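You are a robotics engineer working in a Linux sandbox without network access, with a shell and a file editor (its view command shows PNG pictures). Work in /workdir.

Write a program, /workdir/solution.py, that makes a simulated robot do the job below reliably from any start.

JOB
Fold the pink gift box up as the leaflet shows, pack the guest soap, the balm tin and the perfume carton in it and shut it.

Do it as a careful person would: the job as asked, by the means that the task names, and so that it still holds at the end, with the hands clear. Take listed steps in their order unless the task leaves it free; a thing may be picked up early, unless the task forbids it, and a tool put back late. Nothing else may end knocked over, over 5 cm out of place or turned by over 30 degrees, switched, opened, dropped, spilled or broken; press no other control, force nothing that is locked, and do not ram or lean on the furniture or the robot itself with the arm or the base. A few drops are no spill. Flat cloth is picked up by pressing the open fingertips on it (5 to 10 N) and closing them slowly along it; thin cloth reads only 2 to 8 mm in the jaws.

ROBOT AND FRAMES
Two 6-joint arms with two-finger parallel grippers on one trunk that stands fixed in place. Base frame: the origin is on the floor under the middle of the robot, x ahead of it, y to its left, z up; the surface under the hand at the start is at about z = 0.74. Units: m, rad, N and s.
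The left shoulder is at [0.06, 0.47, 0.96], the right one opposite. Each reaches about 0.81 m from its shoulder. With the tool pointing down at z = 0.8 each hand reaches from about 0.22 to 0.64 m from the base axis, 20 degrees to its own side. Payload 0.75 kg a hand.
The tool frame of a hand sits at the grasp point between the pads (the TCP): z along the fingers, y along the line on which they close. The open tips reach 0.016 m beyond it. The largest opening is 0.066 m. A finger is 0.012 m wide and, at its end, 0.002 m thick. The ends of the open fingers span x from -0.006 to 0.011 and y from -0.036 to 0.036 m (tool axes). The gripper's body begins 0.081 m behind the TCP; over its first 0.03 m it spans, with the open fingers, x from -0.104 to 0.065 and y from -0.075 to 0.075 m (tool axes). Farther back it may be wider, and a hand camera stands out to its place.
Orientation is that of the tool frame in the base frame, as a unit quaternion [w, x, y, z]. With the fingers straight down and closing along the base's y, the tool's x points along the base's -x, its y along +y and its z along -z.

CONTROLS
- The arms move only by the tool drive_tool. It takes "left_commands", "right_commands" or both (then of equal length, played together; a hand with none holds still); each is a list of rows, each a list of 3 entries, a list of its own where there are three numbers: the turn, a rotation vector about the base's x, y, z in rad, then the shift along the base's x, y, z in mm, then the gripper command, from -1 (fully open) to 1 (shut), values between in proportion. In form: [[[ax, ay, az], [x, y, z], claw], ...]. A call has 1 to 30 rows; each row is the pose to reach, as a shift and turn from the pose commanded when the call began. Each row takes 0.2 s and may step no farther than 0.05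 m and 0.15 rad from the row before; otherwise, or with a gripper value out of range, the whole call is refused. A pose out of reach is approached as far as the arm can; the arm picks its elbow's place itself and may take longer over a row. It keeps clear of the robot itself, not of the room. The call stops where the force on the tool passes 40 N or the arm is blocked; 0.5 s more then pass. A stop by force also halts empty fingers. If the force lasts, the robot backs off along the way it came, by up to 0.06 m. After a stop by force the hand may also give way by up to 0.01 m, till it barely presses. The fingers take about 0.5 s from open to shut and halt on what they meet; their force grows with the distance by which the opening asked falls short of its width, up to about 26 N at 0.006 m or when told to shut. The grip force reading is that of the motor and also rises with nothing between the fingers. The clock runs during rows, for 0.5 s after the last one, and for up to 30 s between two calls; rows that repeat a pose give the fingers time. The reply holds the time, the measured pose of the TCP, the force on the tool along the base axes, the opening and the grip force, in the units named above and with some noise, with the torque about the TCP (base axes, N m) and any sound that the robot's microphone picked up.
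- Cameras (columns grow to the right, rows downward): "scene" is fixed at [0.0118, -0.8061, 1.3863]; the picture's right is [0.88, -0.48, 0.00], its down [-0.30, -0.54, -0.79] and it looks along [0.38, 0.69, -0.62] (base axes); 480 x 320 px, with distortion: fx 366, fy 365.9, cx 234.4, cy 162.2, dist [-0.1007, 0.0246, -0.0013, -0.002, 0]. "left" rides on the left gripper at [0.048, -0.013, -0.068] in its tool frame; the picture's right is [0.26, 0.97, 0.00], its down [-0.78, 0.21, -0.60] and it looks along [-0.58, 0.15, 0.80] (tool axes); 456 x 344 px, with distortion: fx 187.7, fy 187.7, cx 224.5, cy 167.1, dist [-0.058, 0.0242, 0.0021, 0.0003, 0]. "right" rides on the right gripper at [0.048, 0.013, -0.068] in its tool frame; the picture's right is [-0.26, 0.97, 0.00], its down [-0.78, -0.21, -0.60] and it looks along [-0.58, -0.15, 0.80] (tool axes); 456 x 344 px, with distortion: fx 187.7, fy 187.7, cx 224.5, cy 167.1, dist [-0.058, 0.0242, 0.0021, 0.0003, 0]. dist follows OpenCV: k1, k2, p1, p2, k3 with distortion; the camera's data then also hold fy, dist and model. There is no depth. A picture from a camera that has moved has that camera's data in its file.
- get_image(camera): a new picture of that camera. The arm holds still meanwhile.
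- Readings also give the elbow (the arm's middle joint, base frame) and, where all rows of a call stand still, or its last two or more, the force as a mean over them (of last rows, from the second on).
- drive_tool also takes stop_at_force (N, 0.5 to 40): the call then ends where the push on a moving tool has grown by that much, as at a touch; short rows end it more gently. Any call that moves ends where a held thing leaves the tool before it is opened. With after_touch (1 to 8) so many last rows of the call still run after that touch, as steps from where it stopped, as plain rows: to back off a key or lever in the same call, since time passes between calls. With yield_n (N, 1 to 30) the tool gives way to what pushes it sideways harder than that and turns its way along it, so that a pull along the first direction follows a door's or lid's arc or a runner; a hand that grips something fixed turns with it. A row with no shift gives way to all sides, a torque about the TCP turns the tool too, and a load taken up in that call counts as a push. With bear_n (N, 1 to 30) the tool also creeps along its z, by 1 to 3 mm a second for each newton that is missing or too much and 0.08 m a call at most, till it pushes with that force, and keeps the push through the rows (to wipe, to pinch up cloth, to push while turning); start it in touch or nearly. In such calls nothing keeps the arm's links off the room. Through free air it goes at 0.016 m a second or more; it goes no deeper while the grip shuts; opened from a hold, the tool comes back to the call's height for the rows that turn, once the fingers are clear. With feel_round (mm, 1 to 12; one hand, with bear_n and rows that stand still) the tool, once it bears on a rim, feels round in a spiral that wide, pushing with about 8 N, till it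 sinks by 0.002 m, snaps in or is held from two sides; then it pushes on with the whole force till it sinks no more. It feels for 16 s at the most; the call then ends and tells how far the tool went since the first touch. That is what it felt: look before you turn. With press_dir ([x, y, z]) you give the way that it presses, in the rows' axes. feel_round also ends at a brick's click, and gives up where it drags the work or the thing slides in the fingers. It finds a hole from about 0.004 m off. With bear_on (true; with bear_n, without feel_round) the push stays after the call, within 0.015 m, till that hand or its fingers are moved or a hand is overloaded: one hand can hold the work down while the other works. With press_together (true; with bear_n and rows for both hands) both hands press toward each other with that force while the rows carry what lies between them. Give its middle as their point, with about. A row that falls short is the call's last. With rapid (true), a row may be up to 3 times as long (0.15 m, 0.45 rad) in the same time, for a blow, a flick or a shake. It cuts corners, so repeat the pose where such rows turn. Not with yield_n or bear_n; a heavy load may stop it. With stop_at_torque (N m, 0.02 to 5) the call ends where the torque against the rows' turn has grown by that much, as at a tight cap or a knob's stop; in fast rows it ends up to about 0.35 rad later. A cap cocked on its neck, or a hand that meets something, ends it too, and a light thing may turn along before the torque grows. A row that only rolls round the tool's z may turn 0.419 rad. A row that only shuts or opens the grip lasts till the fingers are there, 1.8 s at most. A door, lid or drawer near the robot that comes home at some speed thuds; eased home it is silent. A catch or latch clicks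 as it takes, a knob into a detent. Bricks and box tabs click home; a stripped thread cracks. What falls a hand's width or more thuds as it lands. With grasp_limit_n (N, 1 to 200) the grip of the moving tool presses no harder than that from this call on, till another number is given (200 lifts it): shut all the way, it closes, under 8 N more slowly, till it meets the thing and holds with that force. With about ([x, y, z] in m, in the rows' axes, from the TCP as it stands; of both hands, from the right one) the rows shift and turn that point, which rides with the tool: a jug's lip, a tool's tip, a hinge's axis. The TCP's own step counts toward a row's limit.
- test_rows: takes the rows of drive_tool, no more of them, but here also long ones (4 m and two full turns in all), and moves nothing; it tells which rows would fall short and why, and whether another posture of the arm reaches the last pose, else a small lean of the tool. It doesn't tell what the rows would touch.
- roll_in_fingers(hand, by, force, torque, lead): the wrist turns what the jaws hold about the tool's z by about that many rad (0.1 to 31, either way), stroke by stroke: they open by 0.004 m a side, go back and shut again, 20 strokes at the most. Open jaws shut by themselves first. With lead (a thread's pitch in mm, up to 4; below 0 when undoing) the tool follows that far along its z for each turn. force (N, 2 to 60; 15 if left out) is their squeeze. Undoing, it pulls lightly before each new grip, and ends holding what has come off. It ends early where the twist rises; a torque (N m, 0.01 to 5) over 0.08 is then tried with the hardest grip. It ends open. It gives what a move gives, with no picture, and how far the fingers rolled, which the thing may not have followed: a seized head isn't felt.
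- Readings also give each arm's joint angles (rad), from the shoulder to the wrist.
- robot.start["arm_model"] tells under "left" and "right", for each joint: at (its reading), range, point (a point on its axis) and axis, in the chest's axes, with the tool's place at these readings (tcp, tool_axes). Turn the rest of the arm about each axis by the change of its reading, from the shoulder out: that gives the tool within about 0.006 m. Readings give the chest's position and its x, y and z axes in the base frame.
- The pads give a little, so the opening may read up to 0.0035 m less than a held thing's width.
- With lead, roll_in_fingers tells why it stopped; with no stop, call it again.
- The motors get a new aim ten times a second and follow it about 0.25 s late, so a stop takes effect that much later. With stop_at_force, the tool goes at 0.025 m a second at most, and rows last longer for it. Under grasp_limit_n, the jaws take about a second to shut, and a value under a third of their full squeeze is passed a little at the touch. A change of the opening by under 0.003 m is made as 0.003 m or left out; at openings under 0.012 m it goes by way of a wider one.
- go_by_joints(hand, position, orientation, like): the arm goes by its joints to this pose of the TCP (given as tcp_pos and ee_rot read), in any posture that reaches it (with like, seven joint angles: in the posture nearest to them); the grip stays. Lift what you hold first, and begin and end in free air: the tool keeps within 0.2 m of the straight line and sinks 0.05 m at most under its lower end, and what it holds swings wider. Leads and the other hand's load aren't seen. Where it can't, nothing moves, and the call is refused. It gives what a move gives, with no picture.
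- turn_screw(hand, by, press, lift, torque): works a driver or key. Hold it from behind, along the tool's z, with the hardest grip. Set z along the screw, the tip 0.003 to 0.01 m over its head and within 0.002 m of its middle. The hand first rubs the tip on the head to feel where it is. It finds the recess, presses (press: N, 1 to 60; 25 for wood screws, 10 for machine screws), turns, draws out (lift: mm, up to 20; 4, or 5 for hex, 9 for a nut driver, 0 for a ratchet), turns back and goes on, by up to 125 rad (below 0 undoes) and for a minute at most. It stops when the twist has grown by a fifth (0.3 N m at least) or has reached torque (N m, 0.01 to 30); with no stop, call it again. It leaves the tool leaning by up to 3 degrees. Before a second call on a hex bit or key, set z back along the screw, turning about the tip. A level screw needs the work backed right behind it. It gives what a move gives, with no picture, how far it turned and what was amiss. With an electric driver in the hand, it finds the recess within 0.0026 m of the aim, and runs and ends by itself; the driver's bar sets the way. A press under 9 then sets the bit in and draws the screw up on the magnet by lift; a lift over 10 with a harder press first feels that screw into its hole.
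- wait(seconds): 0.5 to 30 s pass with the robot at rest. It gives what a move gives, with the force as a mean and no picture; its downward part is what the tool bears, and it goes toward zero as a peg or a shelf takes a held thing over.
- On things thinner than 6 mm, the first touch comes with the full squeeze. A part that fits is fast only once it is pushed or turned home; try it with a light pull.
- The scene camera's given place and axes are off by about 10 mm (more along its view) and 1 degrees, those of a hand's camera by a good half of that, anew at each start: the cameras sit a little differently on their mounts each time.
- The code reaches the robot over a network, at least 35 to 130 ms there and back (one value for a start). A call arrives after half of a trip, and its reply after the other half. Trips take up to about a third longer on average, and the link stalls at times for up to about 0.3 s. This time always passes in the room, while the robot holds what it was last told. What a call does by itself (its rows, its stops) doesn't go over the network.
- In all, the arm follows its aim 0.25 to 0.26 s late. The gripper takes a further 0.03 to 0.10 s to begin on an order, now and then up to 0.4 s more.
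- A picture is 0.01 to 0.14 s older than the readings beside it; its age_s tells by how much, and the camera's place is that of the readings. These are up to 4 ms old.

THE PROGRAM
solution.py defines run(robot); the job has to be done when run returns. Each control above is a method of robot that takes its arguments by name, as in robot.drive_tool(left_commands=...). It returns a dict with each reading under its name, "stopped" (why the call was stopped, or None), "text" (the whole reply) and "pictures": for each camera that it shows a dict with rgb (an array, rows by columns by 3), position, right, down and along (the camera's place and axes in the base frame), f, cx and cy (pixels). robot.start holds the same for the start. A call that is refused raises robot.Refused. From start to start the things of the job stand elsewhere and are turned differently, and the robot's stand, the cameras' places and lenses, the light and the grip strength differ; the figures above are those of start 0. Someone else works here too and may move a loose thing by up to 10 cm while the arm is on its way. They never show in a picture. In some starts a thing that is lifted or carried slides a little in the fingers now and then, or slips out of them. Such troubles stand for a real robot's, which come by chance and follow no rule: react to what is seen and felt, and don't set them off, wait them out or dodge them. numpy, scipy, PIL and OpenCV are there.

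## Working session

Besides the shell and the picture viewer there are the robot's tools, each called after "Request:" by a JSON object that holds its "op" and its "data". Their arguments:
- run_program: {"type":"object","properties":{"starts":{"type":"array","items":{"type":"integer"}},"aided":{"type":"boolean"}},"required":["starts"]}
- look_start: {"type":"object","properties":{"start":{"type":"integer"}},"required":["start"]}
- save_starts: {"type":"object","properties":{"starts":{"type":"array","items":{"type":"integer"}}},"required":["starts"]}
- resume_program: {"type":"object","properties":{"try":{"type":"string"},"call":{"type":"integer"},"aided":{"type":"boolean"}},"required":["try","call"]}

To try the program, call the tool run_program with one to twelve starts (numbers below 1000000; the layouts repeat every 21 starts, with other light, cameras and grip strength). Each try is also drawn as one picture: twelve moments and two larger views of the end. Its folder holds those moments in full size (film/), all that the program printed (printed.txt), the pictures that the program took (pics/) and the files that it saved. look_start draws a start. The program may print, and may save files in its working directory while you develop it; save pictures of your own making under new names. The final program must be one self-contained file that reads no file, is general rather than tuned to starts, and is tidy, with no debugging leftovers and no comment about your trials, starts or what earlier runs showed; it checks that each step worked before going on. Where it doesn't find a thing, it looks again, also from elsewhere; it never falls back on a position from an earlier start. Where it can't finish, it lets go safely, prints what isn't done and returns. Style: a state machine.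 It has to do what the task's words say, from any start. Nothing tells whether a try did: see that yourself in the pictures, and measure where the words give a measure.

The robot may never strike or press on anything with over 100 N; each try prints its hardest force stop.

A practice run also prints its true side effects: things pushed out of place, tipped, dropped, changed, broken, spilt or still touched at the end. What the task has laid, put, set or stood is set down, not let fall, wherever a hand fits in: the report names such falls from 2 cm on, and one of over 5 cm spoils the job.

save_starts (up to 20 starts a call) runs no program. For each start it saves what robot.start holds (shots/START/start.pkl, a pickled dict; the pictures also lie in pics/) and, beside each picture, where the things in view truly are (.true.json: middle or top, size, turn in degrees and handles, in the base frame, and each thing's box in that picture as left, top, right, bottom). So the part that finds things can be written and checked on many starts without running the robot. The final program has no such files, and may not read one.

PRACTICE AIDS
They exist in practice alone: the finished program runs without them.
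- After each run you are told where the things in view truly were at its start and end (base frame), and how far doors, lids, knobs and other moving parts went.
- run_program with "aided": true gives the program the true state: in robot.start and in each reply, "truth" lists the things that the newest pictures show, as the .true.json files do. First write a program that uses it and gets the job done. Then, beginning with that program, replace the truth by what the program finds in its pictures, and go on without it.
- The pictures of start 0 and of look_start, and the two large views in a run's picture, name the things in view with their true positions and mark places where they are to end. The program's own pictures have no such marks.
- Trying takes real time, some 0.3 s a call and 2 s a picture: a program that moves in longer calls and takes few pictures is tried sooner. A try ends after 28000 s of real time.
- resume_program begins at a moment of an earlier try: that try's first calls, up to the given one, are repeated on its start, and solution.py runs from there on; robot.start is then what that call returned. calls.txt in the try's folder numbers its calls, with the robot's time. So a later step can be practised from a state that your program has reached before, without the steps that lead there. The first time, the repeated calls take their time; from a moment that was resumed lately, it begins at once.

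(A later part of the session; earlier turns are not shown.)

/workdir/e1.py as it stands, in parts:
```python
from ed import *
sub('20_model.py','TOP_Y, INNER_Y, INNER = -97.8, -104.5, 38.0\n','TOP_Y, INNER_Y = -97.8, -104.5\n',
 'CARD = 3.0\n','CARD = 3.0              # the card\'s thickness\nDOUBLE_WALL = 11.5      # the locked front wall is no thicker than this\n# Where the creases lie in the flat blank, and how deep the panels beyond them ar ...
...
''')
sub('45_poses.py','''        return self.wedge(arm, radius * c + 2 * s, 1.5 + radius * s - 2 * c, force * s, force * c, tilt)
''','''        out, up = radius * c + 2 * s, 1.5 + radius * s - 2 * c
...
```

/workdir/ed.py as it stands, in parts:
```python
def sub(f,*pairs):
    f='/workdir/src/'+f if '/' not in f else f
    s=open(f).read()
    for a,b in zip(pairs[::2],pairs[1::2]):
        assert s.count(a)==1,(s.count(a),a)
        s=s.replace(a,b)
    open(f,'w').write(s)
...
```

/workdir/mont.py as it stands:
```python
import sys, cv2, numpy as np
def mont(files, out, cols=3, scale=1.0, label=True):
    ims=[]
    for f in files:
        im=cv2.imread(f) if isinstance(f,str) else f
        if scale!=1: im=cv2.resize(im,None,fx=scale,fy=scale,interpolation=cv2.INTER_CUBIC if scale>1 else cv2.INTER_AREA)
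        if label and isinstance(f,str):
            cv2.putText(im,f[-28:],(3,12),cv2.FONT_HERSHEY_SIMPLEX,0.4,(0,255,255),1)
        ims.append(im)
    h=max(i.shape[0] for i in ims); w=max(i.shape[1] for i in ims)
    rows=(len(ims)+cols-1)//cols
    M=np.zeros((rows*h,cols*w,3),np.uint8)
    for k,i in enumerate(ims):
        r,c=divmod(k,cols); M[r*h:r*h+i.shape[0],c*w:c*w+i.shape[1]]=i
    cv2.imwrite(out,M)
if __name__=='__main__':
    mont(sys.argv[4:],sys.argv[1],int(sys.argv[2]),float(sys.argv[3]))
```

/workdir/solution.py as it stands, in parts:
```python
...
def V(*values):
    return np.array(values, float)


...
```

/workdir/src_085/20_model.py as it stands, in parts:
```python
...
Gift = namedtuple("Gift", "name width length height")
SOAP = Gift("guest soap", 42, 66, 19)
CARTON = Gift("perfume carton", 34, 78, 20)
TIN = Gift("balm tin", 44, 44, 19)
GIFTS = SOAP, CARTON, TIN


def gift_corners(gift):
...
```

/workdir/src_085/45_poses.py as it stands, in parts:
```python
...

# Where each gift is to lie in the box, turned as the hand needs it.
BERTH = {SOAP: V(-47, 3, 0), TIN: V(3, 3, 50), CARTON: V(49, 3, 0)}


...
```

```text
truly, at the start (base frame, m): pink gift box middle [0.414, -0.12, 0.741], turned -56.0 degrees; guest soap middle [0.321, 0.024, 0.749], turned 132.0 degrees; pink gift box inside top [0.415, -0.119, 0.743], turned -56.0 degrees; balm tin middle [0.455, 0.135, 0.749], turned 161.0 degrees; perfume carton middle [0.522, -0.318, 0.75], turned 24.0 degrees; pink gift box left back ear middle [0.417, 0.011, 0.741], turned to 0.0 degrees (shut 90.0, open 0.0); pink gift box left side middle [0.353, -0.032, 0.741], turned to 0.0 degrees (shut 90.0, open 0.0); pink gift box left lid wing middle [0.485, 0.045, 0.741], turned to 0.0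 degrees (shut 90.0, open 0.0); pink gift box left front ear middle [0.288, -0.076, 0.741], turned to -0.0 degrees (shut 90.0, open 0.0); pink gift box right front ear middle [0.408, -0.253, 0.741], turned to -0.0 degrees (shut 90.0, open 0.0); pink gift box right side middle [0.474, -0.209, 0.741], turned to 0.0 degrees (shut 90.0, open 0.0); pink gift box back wall middle [0.478, -0.077, 0.741], turned to -0.0 degrees (shut 90.0, open 0.0); pink gift box lid middle [0.537, -0.037, 0.741], turned to -0.0 degrees (shut 90.0, open 0.0); pink gift box front wall middle [0.349, -0.164, 0.741], turned to -0.0 degrees (shut 90.0, open 0.0); pink gift box right back ear middle [0.537, -0.166, 0.741], turned to 0.0 degrees (shut 90.0, open 0.0); pink gift box wall top middle [0.33, -0.177, 0.741], turned to -0.0 degrees (shut 90.0, open 0.0)
truly, at the end (base frame, m): pink gift box inside top [0.368, -0.012, 0.743], turned 1.0 degrees; pink gift box wall top middle [0.369, -0.068, 0.782], turned to 95.0 degrees (shut 90.0, open 0.0); pink gift box front wall middle [0.369, -0.071, 0.762], turned to 89.3 degrees (shut 90.0, open 0.0); pink gift box inner wall middle [0.369, -0.064, 0.762], turned to 84.0 degrees (shut 90.0, open 0.0); pink gift box lid flap middle [0.369, -0.059, 0.761], turned to 83.5 degrees (shut 90.0, open 0.0); pink gift box back wall middle [0.367, 0.044, 0.762], turned to 87.1 degrees (shut 90.0, open 0.0); pink gift box left side middle [0.281, -0.015, 0.762], turned to 89.8 degrees (shut 90.0, open 0.0); pink gift box left lid wing middle [0.286, -0.01, 0.765], turned to 90.6 degrees (shut 90.0, open 0.0); pink gift box lid middle [0.368, -0.007, 0.78], turned to 95.9 degrees (shut 90.0, open 0.0)
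truly, parts that move: pink gift box left back ear turns from 90 (shut) to 0 (open) degrees: 0 at the start, -6.2 to 172 on the way, 89.3 at the end; pink gift box left side turns from 90 (shut) to 0 (open) degrees: 0 at the start, 0 to 138.5 on the way, 89.8 at the end; pink gift box left lid wing turns from 90 (shut) to 0 (open) degrees: 0 at the start, 0 to 172 on the way, 90.6 at the end; pink gift box left front ear turns from 90 (shut) to 0 (open) degrees: -0 at the start, -6.2 to 147.5 on the way, 89.5 at the end; pink gift box right front ear turns from 90 (shut) to 0 (open) degrees: -0 at the start, -6 to 144.4 on the way, 89.5 at the end; pink gift box right side turns from 90 (shut) to 0 (open) degrees: 0 at the start, 0 to 138.2 on the way, 89.8 at the end; pink gift box back wall turns from 90 (shut) to 0 (open) degrees: -0 at the start, -0.8 to 90.7 on the way, 87.1 at the end; pink gift box lid turns from 90 (shut) to 0 (open) degrees: -0 at the start, -1.9 to 96.1 on the way, 95.9 at the end
The box is folded, packed and shut.

start 222: the program ran to its end; ended at 1021 s after 487 calls; force stops 0; side effects: none; picture: runs/085_start222/film.png
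truly, at the start (base frame, m): pink gift box middle [0.299, -0.116, 0.741], turned -103.0 degrees; guest soap middle [0.307, 0.126, 0.749], turned -177.0 degrees; pink gift box inside top [0.3, -0.116, 0.743], turned -103.0 degrees; balm tin middle [0.4, 0.122, 0.749], turned -118.0 degrees; perfume carton middle [0.282, -0.335, 0.75], turned 27.0 degrees; pink gift box right lid wing middle [0.424, -0.245, 0.741], turned to 0.0 degrees (shut 90.0, open 0.0); gift box leaflet middle [0.613, -0.26, 0.873], turned -113.0 degrees; pink gift box right back ear middle [0.348, -0.237, 0.741], turned to 0.0 degrees (shut 90.0, open 0.0); pink gift box lid middle [0.444, -0.15, 0.741], turned to -0.0 degrees (shut 90.0, open 0.0); pink gift box back wall middle [0.374, -0.133, 0.741], turned to -0.0 degrees (shut 90.0, open 0.0); pink gift box lid flap middle [0.51, -0.166, 0.741], turned to 0.0 degrees (shut 90.0, open 0.0); pink gift box left side middle [0.323, -0.011, 0.741], turned to 0.0 degrees (shut 90.0, open 0.0); pink gift box right side middle [0.274, -0.22, 0.741], turned to 0.0 degrees (shut 90.0, open 0.0); pink gift box left front ear middle [0.246, 0.007, 0.741], turned to -0.0 degrees (shut 90.0, open 0.0); pink gift box left back ear middle [0.398, -0.029, 0.741], turned to 0.0 degrees (shut 90.0, open 0.0); pink gift box left lid wing middle [0.468, -0.056, 0.741], turned to 0.0 degrees (shut 90.0, open 0.0)
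truly, at the end (base frame, m): pink gift box inside top [0.376, -0.017, 0.743], turned -2.0 degrees; pink gift box wall top middle [0.374, -0.072, 0.782], turned to 95.0 degrees (shut 90.0, open 0.0); gift box leaflet middle [0.613, -0.26, 0.873], turned -113.0 degrees; pink gift box front wall middle [0.374, -0.075, 0.762], turned to 89.3 degrees (shut 90.0, open 0.0); pink gift box inner wall middle [0.374, -0.068, 0.762], turned to 84.0 degrees (shut 90.0, open 0.0); pink gift box left side middle [0.289, -0.016, 0.762], turned to 89.8 degrees (shut 90.0, open 0.0); pink gift box back wall middle [0.378, 0.039, 0.762], turned to 87.4 degrees (shut 90.0, open 0.0); pink gift box lid middle [0.376, -0.012, 0.779], turned to 96.2 degrees (shut 90.0, open 0.0); pink gift box left lid wing middle [0.294, -0.01, 0.764], turned to 89.1 degrees (shut 90.0, open 0.0)
truly, parts that move: pink gift box right lid wing turns from 90 (shut) to 0 (open) degrees: 0 at the start, 0 to 172 on the way, 89.7 at the end; pink gift box right back ear turns from 90 (shut) to 0 (open) degrees: 0 at the start, -6.9 to 172 on the way, 89.7 at the end; pink gift box lid turns from 90 (shut) to 0 (open) degrees: -0 at the start, -1.1 to 96.3 on the way, 96.2 at the end; pink gift box back wall turns from 90 (shut) to 0 (open) degrees: -0 at the start, -0.7 to 90.8 on the way, 87.4 at the end; pink gift box lid flap turns from 90 (shut) to 0 (open) degrees: 0 at the start, 0 to 117.1 on the way, 83.2 at the end; pink gift box left side turns from 90 (shut) to 0 (open) degrees: 0 at the start, 0 to 138.2 on the way, 89.8 at the end; pink gift box right side turns from 90 (shut) to 0 (open) degrees: 0 at the start, 0 to 138.9 on the way, 89.8 at the end; pink gift box left front ear turns from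 90 (shut) to 0 (open) degrees: -0 at the start, -5.7 to 142.8 on the way, 89.5 at the end
The box is folded, packed and shut.

start 223: the program ran to its end; ended at 994 s after 489 calls; force stops 0; side effects: none; picture: runs/085_start223/film.png
truly, at the start (base frame, m): pink gift box middle [0.314, -0.008, 0.741], turned -85.0 degrees; guest soap middle [0.447, 0.28, 0.749], turned -50.0 degrees; pink gift box inside top [0.316, -0.008, 0.743], turned -85.0 degrees; balm tin middle [0.615, 0.125, 0.749], turned 126.0 degrees; perfume carton middle [0.336, -0.278, 0.75], turned -123.0 degrees; pink gift box right side middle [0.323, -0.114, 0.741], turned to 0.0 degrees (shut 90.0, open 0.0); pink gift box right back ear middle [0.399, -0.108, 0.741], turned to 0.0 degrees (shut 90.0, open 0.0); pink gift box right front ear middle [0.245, -0.121, 0.741], turned to -0.0 degrees (shut 90.0, open 0.0); pink gift box back wall middle [0.391, -0.001, 0.741], turned to -0.0 degrees (shut 90.0, open 0.0); pink gift box right lid wing middle [0.473, -0.091, 0.741], turned to 0.0 degrees (shut 90.0, open 0.0); pink gift box front wall middle [0.237, -0.014, 0.741], turned to -0.0 degrees (shut 90.0, open 0.0); pink gift box wall top middle [0.213, -0.016, 0.741], turned to -0.0 degrees (shut 90.0, open 0.0); pink gift box lid middle [0.463, 0.005, 0.741], turned to -0.0 degrees (shut 90.0, open 0.0); pink gift box inner wall middle [0.19, -0.018, 0.741], turned to -0.0 degrees (shut 90.0, open 0.0); pink gift box left back ear middle [0.381, 0.105, 0.741], turned to 0.0 degrees (shut 90.0, open 0.0); pink gift box left side middle [0.305, 0.099, 0.741], turned to 0.0 degrees (shut 90.0, open 0.0)
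truly, at the end (base frame, m): pink gift box inside top [0.386, -0.019, 0.743], turned 1.0 degrees; pink gift box wall top middle [0.388, -0.074, 0.782], turned to 95.0 degrees (shut 90.0, open 0.0); pink gift box front wall middle [0.388, -0.078, 0.762], turned to 89.3 degrees (shut 90.0, open 0.0); pink gift box inner wall middle [0.387, -0.071, 0.762], turned to 84.0 degrees (shut 90.0, open 0.0); pink gift box left side middle [0.3, -0.023, 0.762], turned to 89.8 degrees (shut 90.0, open 0.0); pink gift box left lid wing middle [0.304, -0.017, 0.765], turned to 90.6 degrees (shut 90.0, open 0.0); pink gift box back wall middle [0.385, 0.037, 0.762], turned to 87.2 degrees (shut 90.0, open 0.0); pink gift box lid middle [0.386, -0.014, 0.78], turned to 96.1 degrees (shut 90.0, open 0.0)
truly, parts that move: pink gift box right side turns from 90 (shut) to 0 (open) degrees: 0 at the start, 0 to 138.5 on the way, 90.3 at the end; pink gift box right back ear turns from 90 (shut) to 0 (open) degrees: 0 at the start, -6.1 to 172 on the way, 89.3 at the end; pink gift box right front ear turns from 90 (shut) to 0 (open) degrees: -0 at the start, -6.1 to 142.1 on the way, 89.5 at the end; pink gift box back wall turns from 90 (shut) to 0 (open) degrees: -0 at the start, -0.8 to 90.7 on the way, 87.2 at the end; pink gift box right lid wing turns from 90 (shut) to 0 (open) degrees: 0 at the start, 0 to 172 on the way, 91 at the end; pink gift box front wall turns from 90 (shut) to 0 (open) degrees: -0 at the start, -0.1 to 90.5 on the way, 89.3 at the end; pink gift box wall top turns from 90 (shut) to 0 (open) degrees: -0 at the start, -0 to 139.6 on the way, 95 at the end; pink gift box lid turns from 90 (shut) to 0 (open) degrees: -0 at the start, -1.9 to 96.2 on the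 way, 96.1 at the end
The box is folded, packed and shut.
```

```bash
cd /workdir; cmp solution.py sol_085.py && echo same; ls runs/085_start212; ls runs/085_start212/film; ls runs/085_start212/pics | grep png | tail -12; python3 mont.py view/x.png 4 0.8 runs/085_start*/film/11_*.png
```

```text
same
calls.txt
film
film.png
pics
printed.txt
solution.py
00_0s.png
01_32s.png
02_69s.png
03_112s.png
04_159s.png
05_224s.png
06_316s.png
07_439s.png
08_614s.png
09_723s.png
10_851s.png
11_983s.png
509_left.png
513_left.png
517_left.png
520_right.png
521_left.png
523_right.png
532_right.png
533_left.png
535_right.png
536_left.png
546_right.png
547_left.png
```

View /workdir/view/x.png

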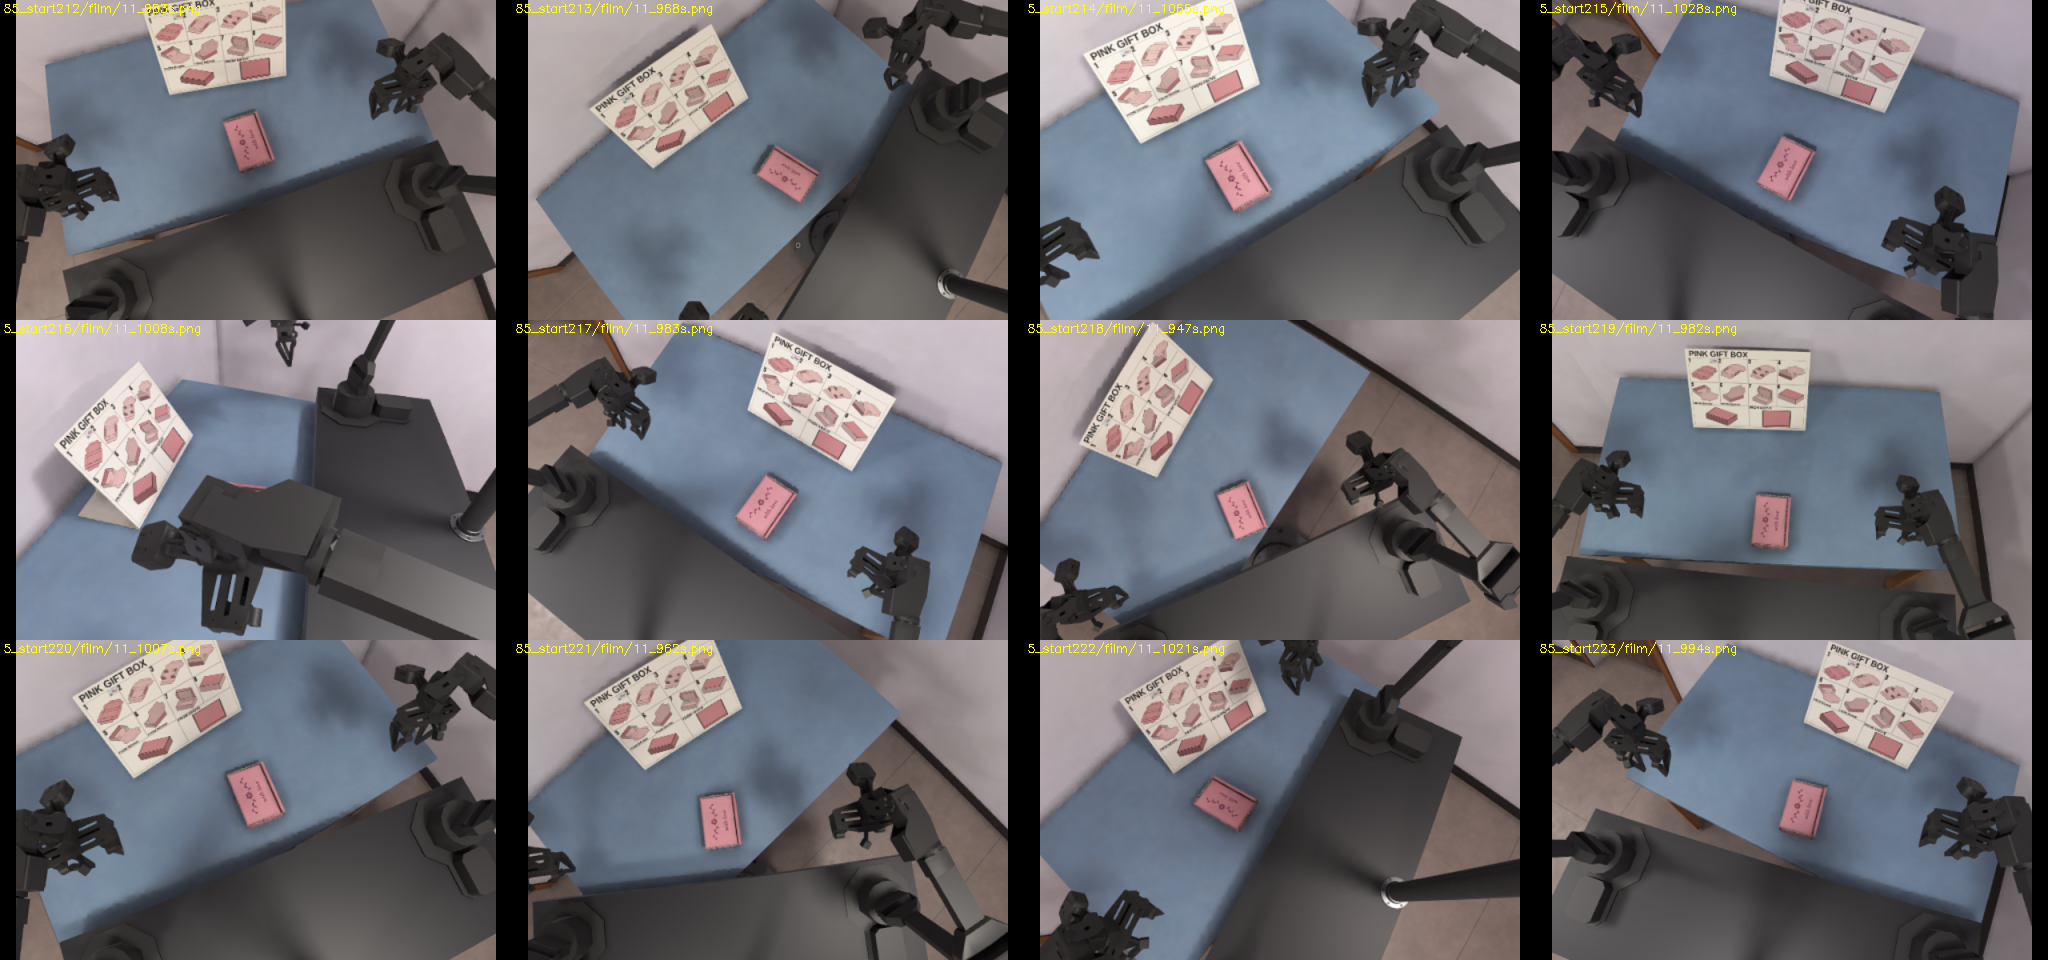

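```bash
cd /workdir && cat > packed.sh <<'E'
#!/bin/bash
fs=""; for d in runs/$(printf %03d $1)_start*; do fs="$fs $d/pics/$(ls $d/pics | grep png | tail -9 | head -1)"; done; shift
python3 mont.py view/x.png 5 0.7 $fs "$@"
E
chmod +x packed.sh; ./packed.sh 85 $(ls runs/085_start216/pics/*.png | tail -2)
```

```text
(no output)
```

View /workdir/view/x.png

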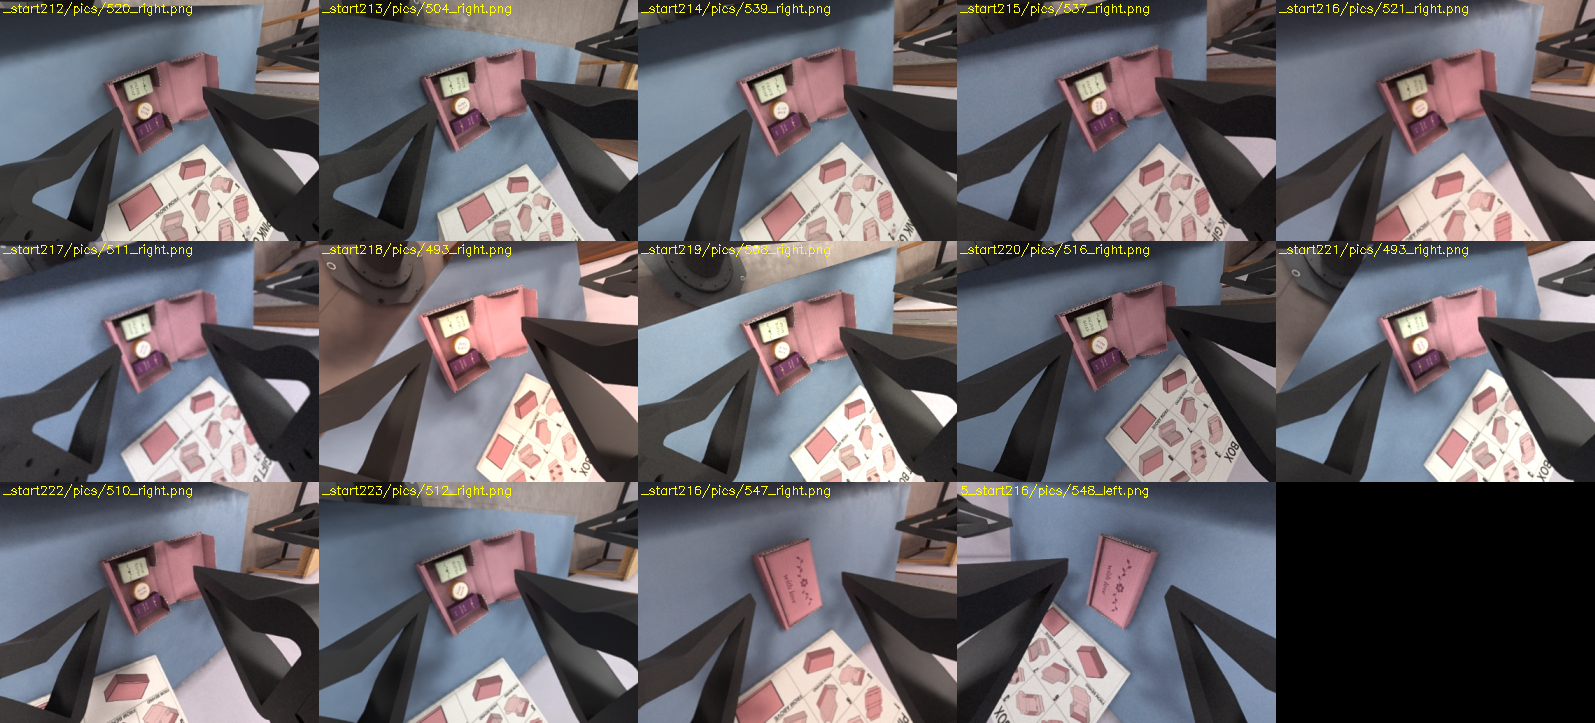

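```bash
cd /workdir && sed -n 1,3p runs/085_start217/calls.txt | cut -c1-200; for s in 217 220; do echo == $s; tail -82 runs/085_start$s/calls.txt | head -30 | cut -c1-110; done; ls runs/085_start217/pics/*.png | tail -34 | head -14 | xargs -n1 basename | tr '\n' ' '
```

```text
1 1.3 s go_by_joints
2 2.6 s go_by_joints
3 2.7 s get_image
== 217
406 836.0 s go_by_joints
407 839.6 s drive_tool
408 840.4 s go_by_joints
409 843.8 s drive_tool
410 843.8 s get_image
411 843.9 s get_image
412 847.4 s drive_tool
413 851.0 s drive_tool
414 851.0 s get_image
415 852.7 s drive_tool
416 852.7 s get_image
417 855.0 s drive_tool
418 857.4 s drive_tool
419 863.2 s drive_tool
420 863.2 s get_image
421 865.8 s drive_tool
422 867.0 s drive_tool
423 868.9 s drive_tool
424 869.0 s get_image
425 870.4 s drive_tool
426 874.7 s drive_tool
427 874.7 s get_image
428 874.8 s get_image
429 878.3 s drive_tool
430 881.9 s drive_tool
431 881.9 s get_image
432 884.2 s drive_tool
433 886.8 s drive_tool
434 891.4 s drive_tool
435 891.4 s get_image
== 220
410 861.9 s drive_tool
411 862.0 s get_image
412 862.1 s get_image
413 865.6 s drive_tool
414 868.7 s drive_tool
415 868.7 s get_image
416 872.2 s drive_tool
417 872.3 s get_image
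418 872.4 s get_image
419 875.2 s drive_tool
420 875.3 s get_image
421 877.7 s drive_tool
422 880.3 s drive_tool
423 886.5 s drive_tool
424 886.6 s get_image
425 889.2 s drive_tool
426 890.6 s drive_tool
427 892.6 s drive_tool
428 892.6 s get_image
429 894.1 s drive_tool
430 898.3 s drive_tool
431 898.4 s get_image
432 898.5 s get_image
433 901.8 s drive_tool
434 904.8 s drive_tool
435 904.9 s get_image
436 906.8 s drive_tool
437 909.1 s drive_tool
438 915.1 s drive_tool
439 915.2 s get_image
423_right.png 424_left.png 427_left.png 432_right.png 433_left.png 436_right.png 448_right.png 449_left.png 452_left.png 462_right.png 463_left.png 466_left.png 468_left.png 472_left.png 
```

```bash
cd /workdir && fs=""; for s in 217 220; do fs="$fs $(ls runs/085_start$s/pics/*_left.png | tail -16 | head -7)"; done; fs="$fs $(ls runs/085_start214/pics/*_right.png | tail -14 | head -7)"; python3 mont.py view/x.png 7 0.6 $fs; for s in 217 220; do echo == $s; tail -104 runs/085_start$s/calls.txt | head -50 | awk '{printf "%s:%.1f%s ", $1, $2-p, substr($4,1,2); p=$2}'; echo; done
```

```text
== 217
384:789.0dr 385:2.5dr 386:0.1ge 387:2.8dr 388:3.4dr 389:1.7dr 390:2.4dr 391:1.6dr 392:2.5dr 393:4.0dr 394:3.5dr 395:1.2dr 396:2.2dr 397:0.0ge 398:0.1ge 399:4.3dr 400:3.6dr 401:0.1ge 402:1.8dr 403:4.7dr 404:2.6dr 405:1.2dr 406:0.7go 407:3.6dr 408:0.8go 409:3.4dr 410:0.0ge 411:0.1ge 412:3.5dr 413:3.6dr 414:0.0ge 415:1.7dr 416:0.0ge 417:2.3dr 418:2.4dr 419:5.8dr 420:0.0ge 421:2.6dr 422:1.2dr 423:1.9dr 424:0.1ge 425:1.4dr 426:4.3dr 427:0.0ge 428:0.1ge 429:3.5dr 430:3.6dr 431:0.0ge 432:2.3dr 433:2.6dr 
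== 220
388:812.6dr 389:3.4dr 390:1.8dr 391:2.4dr 392:1.6dr 393:2.6dr 394:4.1dr 395:3.6dr 396:1.2dr 397:2.2dr 398:0.1ge 399:0.1ge 400:4.3dr 401:3.1dr 402:0.0ge 403:2.4dr 404:4.6dr 405:2.6dr 406:1.2dr 407:0.8go 408:3.0dr 409:0.8go 410:3.4dr 411:0.1ge 412:0.1ge 413:3.5dr 414:3.1dr 415:0.0ge 416:3.5dr 417:0.1ge 418:0.1ge 419:2.8dr 420:0.1ge 421:2.4dr 422:2.6dr 423:6.2dr 424:0.1ge 425:2.6dr 426:1.4dr 427:2.0dr 428:0.0ge 429:1.5dr 430:4.2dr 431:0.1ge 432:0.1ge 433:3.3dr 434:3.0dr 435:0.1ge 436:1.9dr 437:2.3dr 
```

View /workdir/view/x.png

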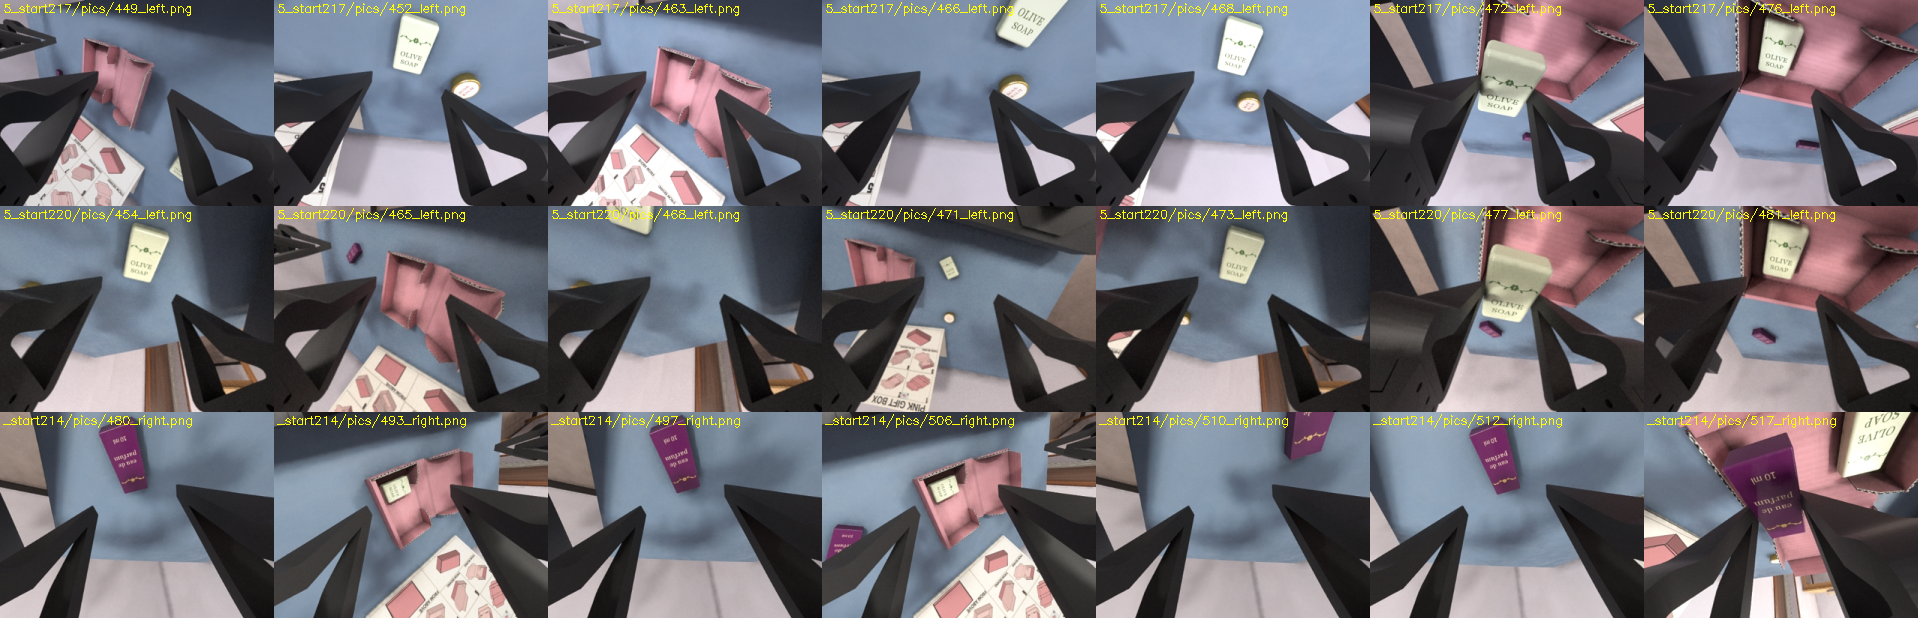

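```bash
cd /workdir && python3 - <<'E'
from ed import *
sub('20_model.py','''CARTON = Gift("perfume carton", 34, 78, 20)
TIN = Gift("balm tin", 44, 44, 19)
GIFTS = SOAP, CARTON, TIN
''','''TIN = Gift("balm tin", 44, 44, 19)
CARTON = Gift("perfume carton", 34, 78, 20)
GIFTS = SOAP, TIN, CARTON
''')
sub('45_poses.py','''# Where each gift is to lie in the box, turned as the hand needs it.
BERTH = {SOAP: V(-47, 3, 0), TIN: V(3, 3, 50), CARTON: V(49, 3, 0)}''','''# Where each gift is to lie in the box, turned as the hand needs it.
# The tin lies toward the back, clear of the finger that sets the carton down.
BERTH = {SOAP: V(-47, 3, 0), TIN: V(3, 23, 50), CARTON: V(49, 3, 0)}''')
E
: > dev/x1.py; ./mk.sh src/*.py dev/wrap.py dev/x1.py && grep -n "^GIFTS\|^BERTH" solution.py
```

```text
469:GIFTS = SOAP, TIN, CARTON
1164:BERTH = {SOAP: V(-47, 3, 0), TIN: V(3, 23, 50), CARTON: V(49, 3, 0)}
```

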